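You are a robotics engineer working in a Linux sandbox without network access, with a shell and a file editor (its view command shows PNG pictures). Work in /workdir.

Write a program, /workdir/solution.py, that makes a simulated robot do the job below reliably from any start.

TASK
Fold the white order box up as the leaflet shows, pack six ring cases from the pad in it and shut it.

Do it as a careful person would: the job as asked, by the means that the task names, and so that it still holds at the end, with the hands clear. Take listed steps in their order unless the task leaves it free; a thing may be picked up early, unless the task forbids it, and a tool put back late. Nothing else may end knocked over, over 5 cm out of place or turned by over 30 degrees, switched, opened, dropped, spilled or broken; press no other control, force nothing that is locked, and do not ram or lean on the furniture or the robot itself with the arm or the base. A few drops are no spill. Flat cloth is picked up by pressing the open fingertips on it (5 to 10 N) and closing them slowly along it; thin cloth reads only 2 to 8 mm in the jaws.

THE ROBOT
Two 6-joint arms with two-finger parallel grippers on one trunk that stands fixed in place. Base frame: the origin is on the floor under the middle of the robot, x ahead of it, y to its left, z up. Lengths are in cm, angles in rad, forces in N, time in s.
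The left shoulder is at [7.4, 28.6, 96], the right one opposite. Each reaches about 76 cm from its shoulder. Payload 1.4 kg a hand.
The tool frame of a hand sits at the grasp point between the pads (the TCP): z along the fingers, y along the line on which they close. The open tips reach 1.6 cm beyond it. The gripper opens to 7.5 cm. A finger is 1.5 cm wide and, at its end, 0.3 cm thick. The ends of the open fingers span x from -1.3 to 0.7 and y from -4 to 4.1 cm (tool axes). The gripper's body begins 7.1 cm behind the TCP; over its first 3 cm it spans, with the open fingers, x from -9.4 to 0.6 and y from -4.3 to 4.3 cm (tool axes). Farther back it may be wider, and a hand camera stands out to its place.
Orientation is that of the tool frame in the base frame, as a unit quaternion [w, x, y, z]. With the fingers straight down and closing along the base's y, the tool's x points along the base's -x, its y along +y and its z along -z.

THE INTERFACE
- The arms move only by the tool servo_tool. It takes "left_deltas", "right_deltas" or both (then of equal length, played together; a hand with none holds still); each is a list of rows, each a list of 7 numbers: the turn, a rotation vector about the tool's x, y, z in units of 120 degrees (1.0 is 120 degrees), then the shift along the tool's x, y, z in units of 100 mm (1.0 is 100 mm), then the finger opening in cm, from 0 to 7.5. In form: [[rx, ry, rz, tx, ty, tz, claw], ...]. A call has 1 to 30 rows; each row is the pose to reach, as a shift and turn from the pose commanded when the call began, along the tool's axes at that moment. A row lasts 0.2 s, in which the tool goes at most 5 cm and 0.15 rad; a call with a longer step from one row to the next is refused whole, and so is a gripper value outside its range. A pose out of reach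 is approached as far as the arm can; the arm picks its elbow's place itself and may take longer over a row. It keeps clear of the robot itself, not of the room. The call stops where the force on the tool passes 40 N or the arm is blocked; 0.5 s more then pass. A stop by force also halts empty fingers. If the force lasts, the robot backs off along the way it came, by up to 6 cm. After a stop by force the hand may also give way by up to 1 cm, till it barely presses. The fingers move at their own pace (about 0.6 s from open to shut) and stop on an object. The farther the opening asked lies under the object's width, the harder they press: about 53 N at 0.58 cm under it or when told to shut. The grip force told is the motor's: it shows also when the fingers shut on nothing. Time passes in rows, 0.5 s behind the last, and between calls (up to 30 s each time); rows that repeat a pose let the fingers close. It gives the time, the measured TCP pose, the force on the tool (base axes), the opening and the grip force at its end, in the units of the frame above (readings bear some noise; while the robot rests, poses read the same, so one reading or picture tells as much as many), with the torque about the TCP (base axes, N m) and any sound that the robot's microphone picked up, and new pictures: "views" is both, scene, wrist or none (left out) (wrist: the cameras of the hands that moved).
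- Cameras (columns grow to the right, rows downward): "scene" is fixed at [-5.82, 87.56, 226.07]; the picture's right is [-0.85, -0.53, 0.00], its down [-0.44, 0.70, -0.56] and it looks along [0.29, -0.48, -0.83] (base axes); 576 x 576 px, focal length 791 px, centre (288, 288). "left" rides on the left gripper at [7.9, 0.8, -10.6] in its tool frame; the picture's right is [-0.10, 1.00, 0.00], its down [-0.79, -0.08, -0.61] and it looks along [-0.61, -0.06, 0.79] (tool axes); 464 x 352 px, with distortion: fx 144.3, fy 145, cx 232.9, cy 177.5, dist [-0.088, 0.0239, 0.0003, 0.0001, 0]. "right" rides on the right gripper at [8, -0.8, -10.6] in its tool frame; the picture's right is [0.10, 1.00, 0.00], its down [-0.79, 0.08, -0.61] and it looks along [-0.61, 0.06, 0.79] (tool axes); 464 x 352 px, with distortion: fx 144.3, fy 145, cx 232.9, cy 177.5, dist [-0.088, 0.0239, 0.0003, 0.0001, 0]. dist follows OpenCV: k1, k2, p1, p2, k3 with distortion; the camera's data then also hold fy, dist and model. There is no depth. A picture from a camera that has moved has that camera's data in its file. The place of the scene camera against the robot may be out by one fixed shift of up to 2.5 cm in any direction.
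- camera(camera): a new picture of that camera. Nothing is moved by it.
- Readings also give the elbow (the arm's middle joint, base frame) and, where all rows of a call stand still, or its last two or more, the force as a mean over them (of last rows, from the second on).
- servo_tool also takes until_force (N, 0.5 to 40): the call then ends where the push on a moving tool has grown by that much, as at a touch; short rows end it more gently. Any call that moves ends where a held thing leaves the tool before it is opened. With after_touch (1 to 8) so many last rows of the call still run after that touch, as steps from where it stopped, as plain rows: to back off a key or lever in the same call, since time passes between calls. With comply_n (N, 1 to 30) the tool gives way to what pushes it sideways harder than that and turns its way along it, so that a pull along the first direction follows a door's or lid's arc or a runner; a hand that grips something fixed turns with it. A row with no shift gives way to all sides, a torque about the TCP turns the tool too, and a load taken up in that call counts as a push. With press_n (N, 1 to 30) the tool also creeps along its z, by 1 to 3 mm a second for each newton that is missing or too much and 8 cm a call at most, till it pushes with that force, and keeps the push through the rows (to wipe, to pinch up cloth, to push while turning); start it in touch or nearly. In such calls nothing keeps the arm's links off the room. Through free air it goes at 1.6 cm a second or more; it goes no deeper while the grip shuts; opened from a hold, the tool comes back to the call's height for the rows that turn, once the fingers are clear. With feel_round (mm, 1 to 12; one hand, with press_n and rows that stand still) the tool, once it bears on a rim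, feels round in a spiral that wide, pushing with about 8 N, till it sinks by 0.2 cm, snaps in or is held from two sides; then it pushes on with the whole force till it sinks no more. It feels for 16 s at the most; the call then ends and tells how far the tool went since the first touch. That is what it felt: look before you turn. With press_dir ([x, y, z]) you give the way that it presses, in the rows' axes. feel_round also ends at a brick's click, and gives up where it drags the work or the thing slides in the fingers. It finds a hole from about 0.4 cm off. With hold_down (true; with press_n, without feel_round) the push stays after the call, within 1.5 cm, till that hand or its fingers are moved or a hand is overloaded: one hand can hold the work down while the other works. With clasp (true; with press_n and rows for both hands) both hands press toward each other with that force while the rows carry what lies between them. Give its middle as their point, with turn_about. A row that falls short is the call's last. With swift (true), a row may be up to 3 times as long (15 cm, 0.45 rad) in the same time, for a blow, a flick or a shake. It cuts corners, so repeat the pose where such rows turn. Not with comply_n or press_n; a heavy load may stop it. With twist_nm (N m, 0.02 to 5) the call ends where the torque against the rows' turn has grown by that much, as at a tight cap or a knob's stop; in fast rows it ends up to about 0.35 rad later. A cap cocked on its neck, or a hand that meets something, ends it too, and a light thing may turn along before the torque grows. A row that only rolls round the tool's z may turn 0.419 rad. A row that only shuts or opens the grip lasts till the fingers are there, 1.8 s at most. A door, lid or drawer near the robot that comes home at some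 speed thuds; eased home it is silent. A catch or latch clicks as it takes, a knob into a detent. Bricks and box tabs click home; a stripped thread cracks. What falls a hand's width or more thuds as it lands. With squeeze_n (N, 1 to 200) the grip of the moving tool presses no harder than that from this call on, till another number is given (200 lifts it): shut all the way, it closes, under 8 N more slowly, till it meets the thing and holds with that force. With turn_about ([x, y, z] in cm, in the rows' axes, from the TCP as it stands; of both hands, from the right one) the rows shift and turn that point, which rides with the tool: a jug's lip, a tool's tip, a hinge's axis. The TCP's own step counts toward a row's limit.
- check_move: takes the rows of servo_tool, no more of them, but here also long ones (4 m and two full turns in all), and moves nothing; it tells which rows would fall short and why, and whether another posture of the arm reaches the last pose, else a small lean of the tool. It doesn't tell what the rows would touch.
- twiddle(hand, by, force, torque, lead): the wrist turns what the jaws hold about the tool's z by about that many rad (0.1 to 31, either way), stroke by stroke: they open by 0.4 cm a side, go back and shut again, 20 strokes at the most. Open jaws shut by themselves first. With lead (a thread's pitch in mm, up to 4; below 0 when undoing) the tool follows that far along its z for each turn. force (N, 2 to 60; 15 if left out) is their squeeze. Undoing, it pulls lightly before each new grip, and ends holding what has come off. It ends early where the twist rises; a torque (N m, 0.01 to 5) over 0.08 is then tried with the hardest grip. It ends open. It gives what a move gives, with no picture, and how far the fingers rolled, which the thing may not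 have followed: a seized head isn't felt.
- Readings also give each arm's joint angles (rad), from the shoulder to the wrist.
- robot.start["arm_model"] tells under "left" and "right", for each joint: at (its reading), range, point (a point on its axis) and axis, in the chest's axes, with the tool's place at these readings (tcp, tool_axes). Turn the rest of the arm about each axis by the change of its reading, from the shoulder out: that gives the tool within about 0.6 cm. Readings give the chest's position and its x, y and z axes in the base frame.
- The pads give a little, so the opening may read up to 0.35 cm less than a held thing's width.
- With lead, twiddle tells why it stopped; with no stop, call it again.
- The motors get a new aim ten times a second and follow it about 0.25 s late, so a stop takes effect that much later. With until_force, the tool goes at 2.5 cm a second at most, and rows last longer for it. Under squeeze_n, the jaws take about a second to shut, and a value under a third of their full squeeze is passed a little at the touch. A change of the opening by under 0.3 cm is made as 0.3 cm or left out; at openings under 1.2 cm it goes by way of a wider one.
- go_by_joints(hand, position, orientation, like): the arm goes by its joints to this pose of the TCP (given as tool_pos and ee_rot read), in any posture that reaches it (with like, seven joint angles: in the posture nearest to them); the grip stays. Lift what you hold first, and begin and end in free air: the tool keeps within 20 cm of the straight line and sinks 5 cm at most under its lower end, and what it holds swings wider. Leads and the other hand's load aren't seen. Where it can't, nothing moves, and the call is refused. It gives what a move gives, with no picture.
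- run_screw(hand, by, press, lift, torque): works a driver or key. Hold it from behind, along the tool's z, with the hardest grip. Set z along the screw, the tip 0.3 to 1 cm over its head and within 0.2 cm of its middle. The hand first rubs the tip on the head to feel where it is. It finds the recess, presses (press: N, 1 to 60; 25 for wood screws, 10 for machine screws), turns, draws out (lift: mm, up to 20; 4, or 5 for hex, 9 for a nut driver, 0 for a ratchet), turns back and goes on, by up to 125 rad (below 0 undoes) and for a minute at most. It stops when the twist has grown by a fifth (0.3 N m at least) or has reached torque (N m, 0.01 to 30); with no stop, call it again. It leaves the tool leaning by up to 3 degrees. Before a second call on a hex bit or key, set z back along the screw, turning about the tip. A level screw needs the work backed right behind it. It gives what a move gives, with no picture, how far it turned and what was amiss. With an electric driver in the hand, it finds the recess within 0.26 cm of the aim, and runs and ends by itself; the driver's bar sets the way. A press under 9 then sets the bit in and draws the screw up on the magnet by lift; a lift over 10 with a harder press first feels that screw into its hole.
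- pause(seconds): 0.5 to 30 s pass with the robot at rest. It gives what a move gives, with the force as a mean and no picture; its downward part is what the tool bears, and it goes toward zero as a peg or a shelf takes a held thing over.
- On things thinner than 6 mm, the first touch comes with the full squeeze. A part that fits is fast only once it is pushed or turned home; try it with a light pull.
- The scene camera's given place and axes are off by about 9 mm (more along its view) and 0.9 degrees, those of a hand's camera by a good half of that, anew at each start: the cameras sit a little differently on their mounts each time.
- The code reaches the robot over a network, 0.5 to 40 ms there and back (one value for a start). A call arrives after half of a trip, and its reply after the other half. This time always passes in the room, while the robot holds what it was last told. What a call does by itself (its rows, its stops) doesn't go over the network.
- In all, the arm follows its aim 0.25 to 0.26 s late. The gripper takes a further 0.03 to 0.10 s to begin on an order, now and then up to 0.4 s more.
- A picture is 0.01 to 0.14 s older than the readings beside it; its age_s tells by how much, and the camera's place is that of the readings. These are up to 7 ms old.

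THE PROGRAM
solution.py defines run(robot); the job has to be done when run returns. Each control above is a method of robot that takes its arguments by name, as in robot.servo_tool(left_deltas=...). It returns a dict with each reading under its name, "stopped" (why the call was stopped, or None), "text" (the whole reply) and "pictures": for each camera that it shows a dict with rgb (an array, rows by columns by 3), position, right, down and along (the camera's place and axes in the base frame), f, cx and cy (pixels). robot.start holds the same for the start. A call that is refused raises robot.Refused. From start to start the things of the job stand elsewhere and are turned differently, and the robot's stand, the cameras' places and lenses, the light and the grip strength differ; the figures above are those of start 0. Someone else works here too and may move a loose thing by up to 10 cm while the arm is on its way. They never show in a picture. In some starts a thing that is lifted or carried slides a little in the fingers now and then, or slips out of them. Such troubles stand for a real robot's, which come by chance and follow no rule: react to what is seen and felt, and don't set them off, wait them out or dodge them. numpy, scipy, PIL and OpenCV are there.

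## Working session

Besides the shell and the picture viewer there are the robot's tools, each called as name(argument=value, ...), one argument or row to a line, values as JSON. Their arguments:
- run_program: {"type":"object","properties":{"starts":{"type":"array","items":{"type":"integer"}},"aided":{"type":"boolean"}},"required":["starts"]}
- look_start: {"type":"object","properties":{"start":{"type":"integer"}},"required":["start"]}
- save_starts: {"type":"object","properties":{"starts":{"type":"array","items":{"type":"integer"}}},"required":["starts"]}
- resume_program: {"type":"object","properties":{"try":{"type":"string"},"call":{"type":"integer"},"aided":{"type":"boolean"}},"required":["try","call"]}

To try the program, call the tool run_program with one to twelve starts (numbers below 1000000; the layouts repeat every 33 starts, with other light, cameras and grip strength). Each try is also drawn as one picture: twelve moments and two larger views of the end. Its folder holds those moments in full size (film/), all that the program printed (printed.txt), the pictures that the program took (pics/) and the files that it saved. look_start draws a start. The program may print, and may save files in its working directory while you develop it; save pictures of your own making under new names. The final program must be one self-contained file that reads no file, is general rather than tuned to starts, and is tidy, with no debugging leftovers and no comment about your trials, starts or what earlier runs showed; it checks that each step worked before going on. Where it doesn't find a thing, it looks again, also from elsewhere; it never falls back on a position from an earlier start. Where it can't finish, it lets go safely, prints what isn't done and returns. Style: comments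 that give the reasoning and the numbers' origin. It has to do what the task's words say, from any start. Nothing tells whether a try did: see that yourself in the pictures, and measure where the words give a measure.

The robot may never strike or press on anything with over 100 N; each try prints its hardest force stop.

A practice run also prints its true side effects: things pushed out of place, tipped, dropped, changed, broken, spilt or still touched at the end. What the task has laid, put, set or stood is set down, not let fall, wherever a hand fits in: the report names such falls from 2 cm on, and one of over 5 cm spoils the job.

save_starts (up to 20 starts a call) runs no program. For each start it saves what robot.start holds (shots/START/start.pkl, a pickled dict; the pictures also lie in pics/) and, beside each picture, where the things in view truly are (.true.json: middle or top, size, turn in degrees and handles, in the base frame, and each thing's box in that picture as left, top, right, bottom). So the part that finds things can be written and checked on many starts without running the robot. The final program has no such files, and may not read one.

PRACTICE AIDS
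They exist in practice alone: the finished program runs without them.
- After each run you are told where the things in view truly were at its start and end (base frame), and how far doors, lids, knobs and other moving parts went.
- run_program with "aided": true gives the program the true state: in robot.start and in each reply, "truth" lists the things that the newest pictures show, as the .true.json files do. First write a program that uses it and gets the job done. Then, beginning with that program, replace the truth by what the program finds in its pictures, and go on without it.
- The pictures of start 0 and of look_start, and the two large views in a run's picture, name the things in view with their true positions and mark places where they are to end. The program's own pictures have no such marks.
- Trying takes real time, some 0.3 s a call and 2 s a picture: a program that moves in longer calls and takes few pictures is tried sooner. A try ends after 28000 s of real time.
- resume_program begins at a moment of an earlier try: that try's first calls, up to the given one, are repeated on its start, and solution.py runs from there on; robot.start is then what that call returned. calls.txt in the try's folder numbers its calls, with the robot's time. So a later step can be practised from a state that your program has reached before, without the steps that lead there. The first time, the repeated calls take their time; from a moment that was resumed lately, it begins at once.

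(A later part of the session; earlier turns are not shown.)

```bash
cd /workdir && ls && cat mk.sh && wc -l src/*
```

```text
mk.sh
old
pics
runs
sheet.py
shots
solution.py
src
start0
t3.py
tmp
tools.py
vis.py
xlib.py
#!/bin/bash
# dev build: library + dev hooks + experiment
cat src/[a-y]_*.py dev.py $1 > solution.py; python3 -m py_compile solution.py
  213 src/a_core.py
   84 src/b_model.py
  125 src/c_vis.py
  422 total
```

```bash
cd /workdir && cat src/a_core.py src/b_model.py src/c_vis.py
```

```text
"""Fold the white order box, pack six ring cases in it and shut it.

Lengths are in cm, forces in N and angles in degrees, except joint angles and rotation vectors (rad).
"""
import cv2
import numpy as np
from scipy.optimize import least_squares
from scipy.spatial.transform import Rotation

TABLE = 75.0                                    # height of the table's top
UP = np.array([0.0, 0.0, 1.0])
TIP = np.array([-0.3, 0.0, 1.6])                # middle between the fingers' ends, in tool axes
OPEN = 7.5


class Trouble(Exception):
    """A step that did not work and cannot be made good."""


class OutOfReach(Trouble):
    """A pose that the arm cannot take."""


def sin(degrees):
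    return np.sin(np.radians(degrees))


def cos(degrees):
    return np.cos(np.radians(degrees))


def unit(v):
    return np.asarray(v, float) / np.linalg.norm(v)


def turn(vector):
    return Rotation.from_rotvec(vector).as_matrix()


def turn_of(R):
    return Rotation.from_matrix(R).as_rotvec()


def yawed(degrees):
    return turn(np.radians(degrees) * UP)


def wrapped(degrees):
    return (degrees + 180) % 360 - 180


def tool_axes(along, closing):
    """Orientation with the fingers pointing `along` and closing as nearly along `closing` as they can."""
    z = unit(along)
    y = unit(closing - z * (z @ closing))
    return np.column_stack([np.cross(y, z), y, z])


# ---------------------------------------------------------------------------------------------- arms

class Arm:
    """Closed-form model of one arm (lengths from robot.start["arm_model"]) and its calibration.

    A waypoint is an array of the six joint angles, as the motors read them, and the finger opening.
    """
    LOW = np.array([-2.583, -1.536, 0.45, -1.536, 0.035, -2.059])     # the elbow is kept off full stretch
    HIGH = np.array([3.019, 2.059, 3.054, 1.536, 3.107, 2.059])
    STIFFNESS = np.array([7500, 7500, 7500, 1000, 1000, 1000.0])      # N cm per rad, measured by pressing
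    UPPER, FORE, BEND = 26.4, 25.23, 0.2402

    def __init__(self, name, start):
        self.name = name
        self.side = 1 if name == 'right' else -1
        self.root = np.array([6.0, -30.0 * self.side, 96.0])
        self.offsets = np.zeros(6)              # true joint angles less the readings
        self.shift = np.zeros(3)                # true place of the arm less the nominal one
        self.mount = np.zeros(6)                # turn and shift of the camera on its mount, in tool axes
        self.read(start)
        self.sent = np.r_[self.q, min(OPEN, self.width)]

    def read(self, reply):
        self.q = np.delete(reply[self.name + '_joint angles'], 2)     # the third reading is a dummy
        self.width = reply[self.name + '_gripper_width']
        self.grip = reply[self.name + '_grasp_force']
        self.force = np.array(reply[self.name + '_ft_force'])
        w, x, y, z = reply[self.name + '_ee_rot']
        self.reading = np.array(reply[self.name + '_tool_pos']), Rotation.from_quat([x, y, z, w]).as_matrix()

    def forward(self, q):
        """Nominal TCP position, tool axes and Jacobian at joint angles q."""
        azimuth = self.side * q[0]
        out = np.array([np.cos(azimuth), np.sin(azimuth), 0])
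        across = np.cross(UP, out)

        def link(angle):
            return out * np.sin(angle) + UP * np.cos(angle)

        shoulder = self.root + 2 * out
        elbow = shoulder + self.UPPER * link(q[1])
        wrist = elbow + self.FORE * link(q[1] + q[2] - self.BEND)
        stem = link(q[1] + q[2] + q[3])
        centre = wrist + 7.4 * stem
        x0 = np.cross(across, stem)
        swing = self.side * (np.pi / 2 - q[4])
        z = stem * np.cos(swing) + across * np.sin(swing)
        x = x0 * np.cos(self.side * q[5]) + np.cross(z, x0) * np.sin(self.side * q[5])
        p = centre + 4.4 * x + 16.64 * z
        axes = np.array([self.side * UP, across, across, across, self.side * x0, self.side * z])
        points = np.array([self.root, shoulder, elbow, wrist, centre, centre])
        return p, np.column_stack([x, np.cross(z, x), z]), np.c_[np.cross(axes, p - points), axes].T

    def inverse(self, p, R):
        """Nominal joint angles for a TCP pose; NaN where the pose is too far."""
        centre = p - 4.4 * R[:, 0] - 16.64 * R[:, 2] - self.root
        azimuth = np.arctan2(centre[1], centre[0])
        out = np.array([np.cos(azimuth), np.sin(azimuth), 0])
        across = np.cross(UP, out)
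        z = R[:, 2]
        pitch = np.arctan2(z @ out, z[2]) % (2 * np.pi)
        stem = out * np.sin(pitch) + UP * np.cos(pitch)
        wrist = centre - 7.4 * stem
        r, h = wrist @ out - 2, wrist[2]
        c = (r * r + h * h - self.UPPER ** 2 - self.FORE ** 2) / (2 * self.UPPER * self.FORE)
        if abs(c) > 1:
            return np.full(6, np.nan)
        fold = np.arccos(c)
        raised = np.arctan2(r, h) - np.arctan2(self.FORE * np.sin(fold), self.UPPER + self.FORE * c)
        x0 = np.cross(across, stem)
        return np.array([self.side * azimuth, raised, fold + self.BEND, pitch - raised - fold - self.BEND,
                         np.pi / 2 - self.side * np.arcsin(np.clip(z @ across, -1, 1)),
                         self.side * np.arctan2(R[:, 0] @ np.cross(z, x0), R[:, 0] @ x0)])

    def slack(self, waypoint):
        """How far (rad) a waypoint keeps off the joints' limits; below 0 it is out of reach."""
        q = waypoint[:6]
        return -1.0 if np.isnan(q).any() else min((q - self.LOW).min(), (self.HIGH - q).min())

    def tip(self, q=None):
        """True middle between the fingers' ends, and true tool axes."""
        p, R, _ = self.forward((self.q if q is None else q[:6]) + self.offsets)
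        return p + self.shift + R @ TIP, R

    def aim(self, tip, R, opening, push=None, at=None):
        """Waypoint that truly puts the fingers' ends at `tip`, pushing with the force `push` at the point `at`.

        The joints are springs, so a force is made by commanding each joint past its place by torque / stiffness.
        """
        p = tip - R @ TIP
        q = self.inverse(p - self.shift, R)
        if push is not None and not np.isnan(q).any():
            lever = (tip if at is None else at) - p
            q = q + self.forward(q)[2].T @ np.r_[push, np.cross(lever, push)] / self.STIFFNESS
        return np.r_[q - self.offsets, opening]


class Rig:
    """The robot: plays waypoints on one arm or both and keeps the readings."""

    def __init__(self, robot):
        self.robot = robot
        self.left, self.right = self.arms = [Arm(name, robot.start) for name in ('left', 'right')]
        self.reply = robot.start

    def take(self, reply):
        self.reply = reply
        for arm in self.arms:
            arm.read(reply)
        return reply

    @staticmethod
    def rows_between(arm, a, b):
        """Rows needed from waypoint a to b: a row may go 5 cm and 0.15 rad."""
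        steps = np.linspace(a[:6], b[:6], 5)
        poses = [arm.forward(q)[:2] for q in steps]
        pace = max(max(np.linalg.norm(p1 - p0) / 4.6, np.linalg.norm(turn_of(R0.T @ R1)) / 0.14)
                   for (p0, R0), (p1, R1) in zip(poses, poses[1:]))
        return max(1, int(np.ceil(4 * pace)))

    def play(self, ways, **options):
        """Take each arm in `ways` through its waypoints, in step. True if they all got to the end."""
        for arm, way in ways.items():
            if min(arm.slack(w) for w in way) < -0.03:
                raise OutOfReach(f'the {arm.name} hand cannot reach')
        length = max(len(way) for way in ways.values())
        paths = {arm: [arm.sent] + list(way) + [way[-1]] * (length - len(way)) for arm, way in ways.items()}
        rows = {arm: [] for arm in ways}
        for i in range(length):
            n = max(self.rows_between(arm, path[i], path[i + 1]) for arm, path in paths.items())
            for arm, path in paths.items():
                rows[arm] += list(np.linspace(path[i], path[i + 1], n + 1)[1:])
        total = len(next(iter(rows.values())))
        for first in range(0, total, 30):
            call = dict(options)
            for arm in ways:
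                p0, R0, _ = arm.forward(arm.sent)
                call[arm.name + '_deltas'] = deltas = []
                for w in rows[arm][first:first + 30]:
                    p, R, _ = arm.forward(w)
                    deltas.append([*map(float, turn_of(R0.T @ R) / np.radians(120)),
                                   *map(float, R0.T @ (p - p0) / 10), float(np.clip(w[6], 0, OPEN))])
                    arm.sent = w
            reply = self.take(self.robot.servo_tool(**call))
            if reply['stopped'] or 'out of reach' in reply['text']:
                for arm in ways:                # the robot now aims at where it is
                    arm.sent = np.r_[arm.q, arm.sent[6]]
                return False
        return True

    def move(self, arm, *way, **options):
        return self.play({arm: way}, **options)

    def picture(self, name):
        return self.robot.camera(camera=name)['pictures'][name]


# ----------------------------------------------------------------------------------------------- box
# Box axes: origin on the table under the middle of the floor panel, Y toward the lid, z up. The left side is at -X.
# The blank's outline and creases were measured in rectified pictures of it.

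CARD = 0.3
SIDE_X, EAR_Y, FRONT_Y, TOP_Y, INNER_Y, INNER_END = 10.15, 7.82, -8.16, -13.05, -13.75, -18.55
BACK_Y, LID_Y, FLAP_Y, FLAP_END, WING_X = 8.16, 12.96, 28.35, 32.35, 9.76
SIDE_WIDTH, WING_WIDTH = 4.93, 4.14


def mirrored(points):
    return [(-x, y) for x, y in points][::-1]


def box_panels():
    """name: (parent, a point of its crease, the crease's axis, outline), all as the blank lies flat."""
    def both(points):
        return points + mirrored(points)

    table = {
        'floor': (None, (0, 0), (1, 0), both([(SIDE_X, FRONT_Y), (SIDE_X, BACK_Y)])),
        'front wall': ('floor', (0, FRONT_Y), (-1, 0), both([(10.3, TOP_Y), (10.3, FRONT_Y)])),
        'wall top': ('front wall', (0, TOP_Y), (-1, 0), both([(9.9, INNER_Y), (9.9, TOP_Y)])),
        'inner wall': ('wall top', (0, INNER_Y), (-1, 0), both(
            [(3.85, INNER_END), (3.95, -18.85), (7.2, -18.85), (7.3, INNER_END), (9.6, INNER_END), (9.9, INNER_Y)])),
        'back wall': ('floor', (0, BACK_Y), (1, 0), both([(10.2, BACK_Y), (10.2, LID_Y)])),
        'lid': ('back wall', (0, LID_Y), (1, 0), both([(WING_X, LID_Y), (WING_X, FLAP_Y)])),
        'lid flap': ('lid', (0, FLAP_Y), (1, 0), both([(9.22, FLAP_Y), (8.1, FLAP_END)])),
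    }
    edge = SIDE_X + SIDE_WIDTH
    for hand, s in (('left', -1), ('right', 1)):
        mine = list if s > 0 else mirrored
        side = hand + ' side'
        table[side] = ('floor', (s * SIDE_X, 0), (0, -s),
                       mine([(SIDE_X, -EAR_Y), (edge, -EAR_Y), (edge, EAR_Y), (SIDE_X, EAR_Y)]))
        table[hand + ' front ear'] = (side, (0, -EAR_Y), (-1, 0), mine(
            [(10.55, -14.0), (13.95, -14.0), (14.9, -12.0), (14.9, -EAR_Y), (10.55, -EAR_Y)]))
        table[hand + ' back ear'] = (side, (0, EAR_Y), (1, 0), mine(
            [(10.55, EAR_Y), (14.9, EAR_Y), (14.9, 11.4), (13.95, 13.35), (10.55, 13.35)]))
        table[hand + ' lid wing'] = ('lid', (s * WING_X, 0), (0, -s), mine(
            [(WING_X, 13.6), (11.2, 14.2), (12.2, 15.3), (13.9, 18.2), (13.9, 26.0), (WING_X, 27.6)]))
    return {name: (parent, np.array([*point, CARD / 2]), np.array([*axis, 0.0]), np.array(outline, float))
            for name, (parent, point, axis, outline) in table.items()}


PANELS = box_panels()


class Box:
    """Where the box is and how far each crease is folded."""

    def __init__(self, x, y, yaw, angles=None):
        self.x, self.y, self.yaw = x, y, yaw
        self.angles = dict.fromkeys(PANELS, 0.0) | (angles or {})

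    @property
    def axes(self):
        return yawed(self.yaw)

    def at(self, X, Y, z=0.0):
        """A point given in box axes, in the base frame."""
        return self.axes @ [X, Y, z] + [self.x, self.y, TABLE]

    def local(self, point):
        return (point - np.array([self.x, self.y, TABLE])) @ self.axes

    def panel_poses(self):
        """For each panel, the turn and shift that take its flat coordinates to the base frame."""
        poses = {'floor': (self.axes, self.at(0, 0))}
        for name, (parent, point, axis, _) in PANELS.items():
            if parent:
                R, (Rp, tp) = turn(axis * np.radians(self.angles[name])), poses[parent]
                poses[name] = Rp @ R, Rp @ (point - R @ point) + tp
        return poses


def within(outline, xy):
    """Which of the points xy lie inside a polygon."""
    x, y = xy[:, :1], xy[:, 1:2]
    a, b = outline, np.roll(outline, -1, 0)
    crossing = (b[:, 0] - a[:, 0]) * (y - a[:, 1]) / (b[:, 1] - a[:, 1] + 1e-12) + a[:, 0]
    return (((a[:, 1] > y) != (b[:, 1] > y)) & (x < crossing)).sum(1) % 2 == 1


# -------------------------------------------------------------------------------------------- seeing

class View:
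    """A picture with its camera; a hand camera's pose follows the arm's calibration."""

    def __init__(self, picture, arm=None):
        self.data, self.arm = picture, arm
        self.rgb = np.asarray(picture['rgb'])
        u, _, v = np.linalg.svd(np.column_stack([picture['right'], picture['down'], picture['along']]))
        self.R, self.p = u @ v, np.array(picture['position'], float)
        if arm:
            p, R = arm.reading
            self.q = arm.q
            self.on_tool = R.T @ self.R, R.T @ (self.p - p)
            self.R, self.p = self.placed(arm.offsets, arm.shift, arm.mount)

    def placed(self, offsets, shift, mount):
        p, R, _ = self.arm.forward(self.q + offsets)
        return R @ turn(mount[:3]) @ self.on_tool[0], p + shift + R @ (self.on_tool[1] + mount[3:])

    def pixels(self, local):
        """Pixel coordinates of points given in the camera's axes."""
        depth = np.maximum(local[..., 2], 1e-3)
        x, y = local[..., 0] / depth, local[..., 1] / depth
        if 'dist' in self.data:
            k1, k2, p1, p2, _ = self.data['dist']
            r2 = np.minimum(x * x + y * y, 9)
            s = 1 + k1 * r2 + k2 * r2 * r2
            x, y = x * s + 2 * p1 * x * y + p2 * (r2 + 2 * x * x), y * s + p1 * (r2 + 2 * y * y) + 2 * p2 * x * y
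        d = self.data                           # the given centre counts from a pixel's corner
        return np.stack([d['f'] * x + d['cx'], d.get('fy', d['f']) * y + d['cy']], -1) - 0.5

    def project(self, points):
        return self.pixels((points - self.p) @ self.R)


def sample(image, uv):
    uv = uv.astype(np.float32)
    return cv2.remap(image, uv[..., 0], uv[..., 1], cv2.INTER_LINEAR, borderMode=cv2.BORDER_REPLICATE)


def flat_outline(step=0.5):
    """Points on the flat blank's rim, with their outward normals."""
    points, normals = [], []
    for *_, outline in PANELS.values():
        for a, b in zip(outline, np.roll(outline, -1, 0)):
            n = int(np.linalg.norm(b - a) / step)
            if n:
                normal = unit([b[1] - a[1], a[0] - b[0]])
                p = a + (b - a) * ((np.arange(n) + 0.5) / n)[:, None]
                free = ~np.any([within(other, p + gap * normal)
                                for *_, other in PANELS.values() for gap in (0.1, 0.6, 1.2)], 0)
                points += [[*xy, CARD] for xy in p[free]]
                normals += [[*normal, 0]] * free.sum()
    return np.array(points), np.array(normals)


RIM, RIM_NORMALS = flat_outline()


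def fit_flat(view, box, spans=(22, 16, 12, 8, 6, 4, 3, 2, 2)):
    """The camera's pose in box axes, from the flat blank's rim; None if the rim doesn't fit."""
    Rc, pc = box.axes.T @ view.R, box.local(view.p)
    grey = cv2.GaussianBlur(view.rgb.astype(np.float32)[:, :, [0, 2]].mean(2), (0, 0), 0.7)
    white = np.percentile(grey, 90)
    for span in spans:
        def seen(points, x=np.zeros(6)):
            return view.pixels((points - pc - x[3:]) @ Rc @ turn(x[:3]))

        uv = seen(RIM)
        along = seen(RIM + 0.05 * np.cross(RIM_NORMALS, UP)) - uv
        normal = np.c_[along[:, 1], -along[:, 0]] / (np.linalg.norm(along, axis=1)[:, None] + 1e-9)
        normal *= np.sign(((seen(RIM + 0.05 * RIM_NORMALS) - uv) * normal).sum(1))[:, None]
        s = np.arange(-span - 1.5, span + 1.6, 0.25)
        profile = sample(grey, uv[:, None] + normal[:, None] * s[None, :, None])
        drop = profile[:, :-4] - profile[:, 4:]
        k, i = np.argmax(drop[:, 4:-4], 1) + 4, np.arange(len(uv))
        a, b, c = drop[i, k - 1], drop[i, k], drop[i, k + 1]
        found = uv + normal * (s[2:-2][k] + 0.25 * np.clip(0.5 * (a - c) / (a - 2 * b + c - 1e-6), -1, 1))[:, None]
        good = ((((RIM - pc) @ Rc)[:, 2] > 2) & (uv > 3).all(1) & (uv < np.array(grey.shape[::-1]) - 4).all(1)
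                & (b > 0.04 * white) & (profile.min(1) > 0.3 * white))
        if good.sum() < 40:
            return None

        def misfit(x):
            return ((seen(RIM[good], x) - found[good]) * normal[good]).sum(1)

        x = np.zeros(6)
        for round_ in range(5):
            r = misfit(x)
            J = np.column_stack([(misfit(x + e * 1e-4) - r) / 1e-4 for e in np.eye(6)])
            weight = 1 / (1 + (r / max(0.4, span / 4 / (1 + round_))) ** 2)
            x -= np.linalg.solve(J.T @ (J * weight[:, None]) + np.diag([100] * 3 + [0.1] * 3), J.T @ (weight * r))
        error = np.median(abs(misfit(x)))
        Rc, pc = Rc @ turn(x[:3]), pc + x[3:]
    return (Rc, pc) if error < 0.25 and good.sum() > 90 else None


def calibrate(rig, box, sightings, anchor=None):
    """Fit both arms' errors and the blank's place to (view, camera pose in box axes) pairs."""
    home = np.array([0, 0.3, 1.6, 1.24, np.pi / 2, 0])        # fingers down in front of the shoulder
    spread = np.r_[np.radians([0.5, 0.4, 1, 4, 2, 3]), [np.inf] * 3, np.radians([0.4] * 3), [0.5] * 3]

    def misfit(x):
        guess, r = Box(*x[30:]), []
        for view, (Rc, pc) in sightings:
            own = x[:15] if view.arm is rig.left else x[15:30]
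            R, p = view.placed(own[:6], own[6:9], own[9:])
            r += [turn_of(R @ (guess.axes @ Rc).T) / np.radians(0.25), (p - guess.at(*pc)) / 0.1]
        for arm, own in zip(rig.arms, (x[:15], x[15:30])):
            # The readings are within some millimetres at the fingers, however far the hand is turned.
            r += [own / spread, (arm.forward(home + own[:6])[0] + own[6:9] - arm.forward(home)[0]) / 0.4]
        if anchor is not None:
            r += [(x[30:] - anchor) / [.03, .03, .3]]
        return np.concatenate(r)

    x = np.concatenate([np.r_[arm.offsets, arm.shift, arm.mount] for arm in rig.arms] + [[box.x, box.y, box.yaw]])
    fit = least_squares(misfit, x, loss='soft_l1', f_scale=1.5, x_scale='jac', max_nfev=15)
    x = fit.x
    for arm, own in zip(rig.arms, (x[:15], x[15:30])):
        arm.offsets, arm.shift, arm.mount = own[:6], own[6:9], own[9:]
    box.x, box.y, box.yaw = x[30:]
    return fit.fun[:6 * len(sightings)].reshape(-1, 6)
```

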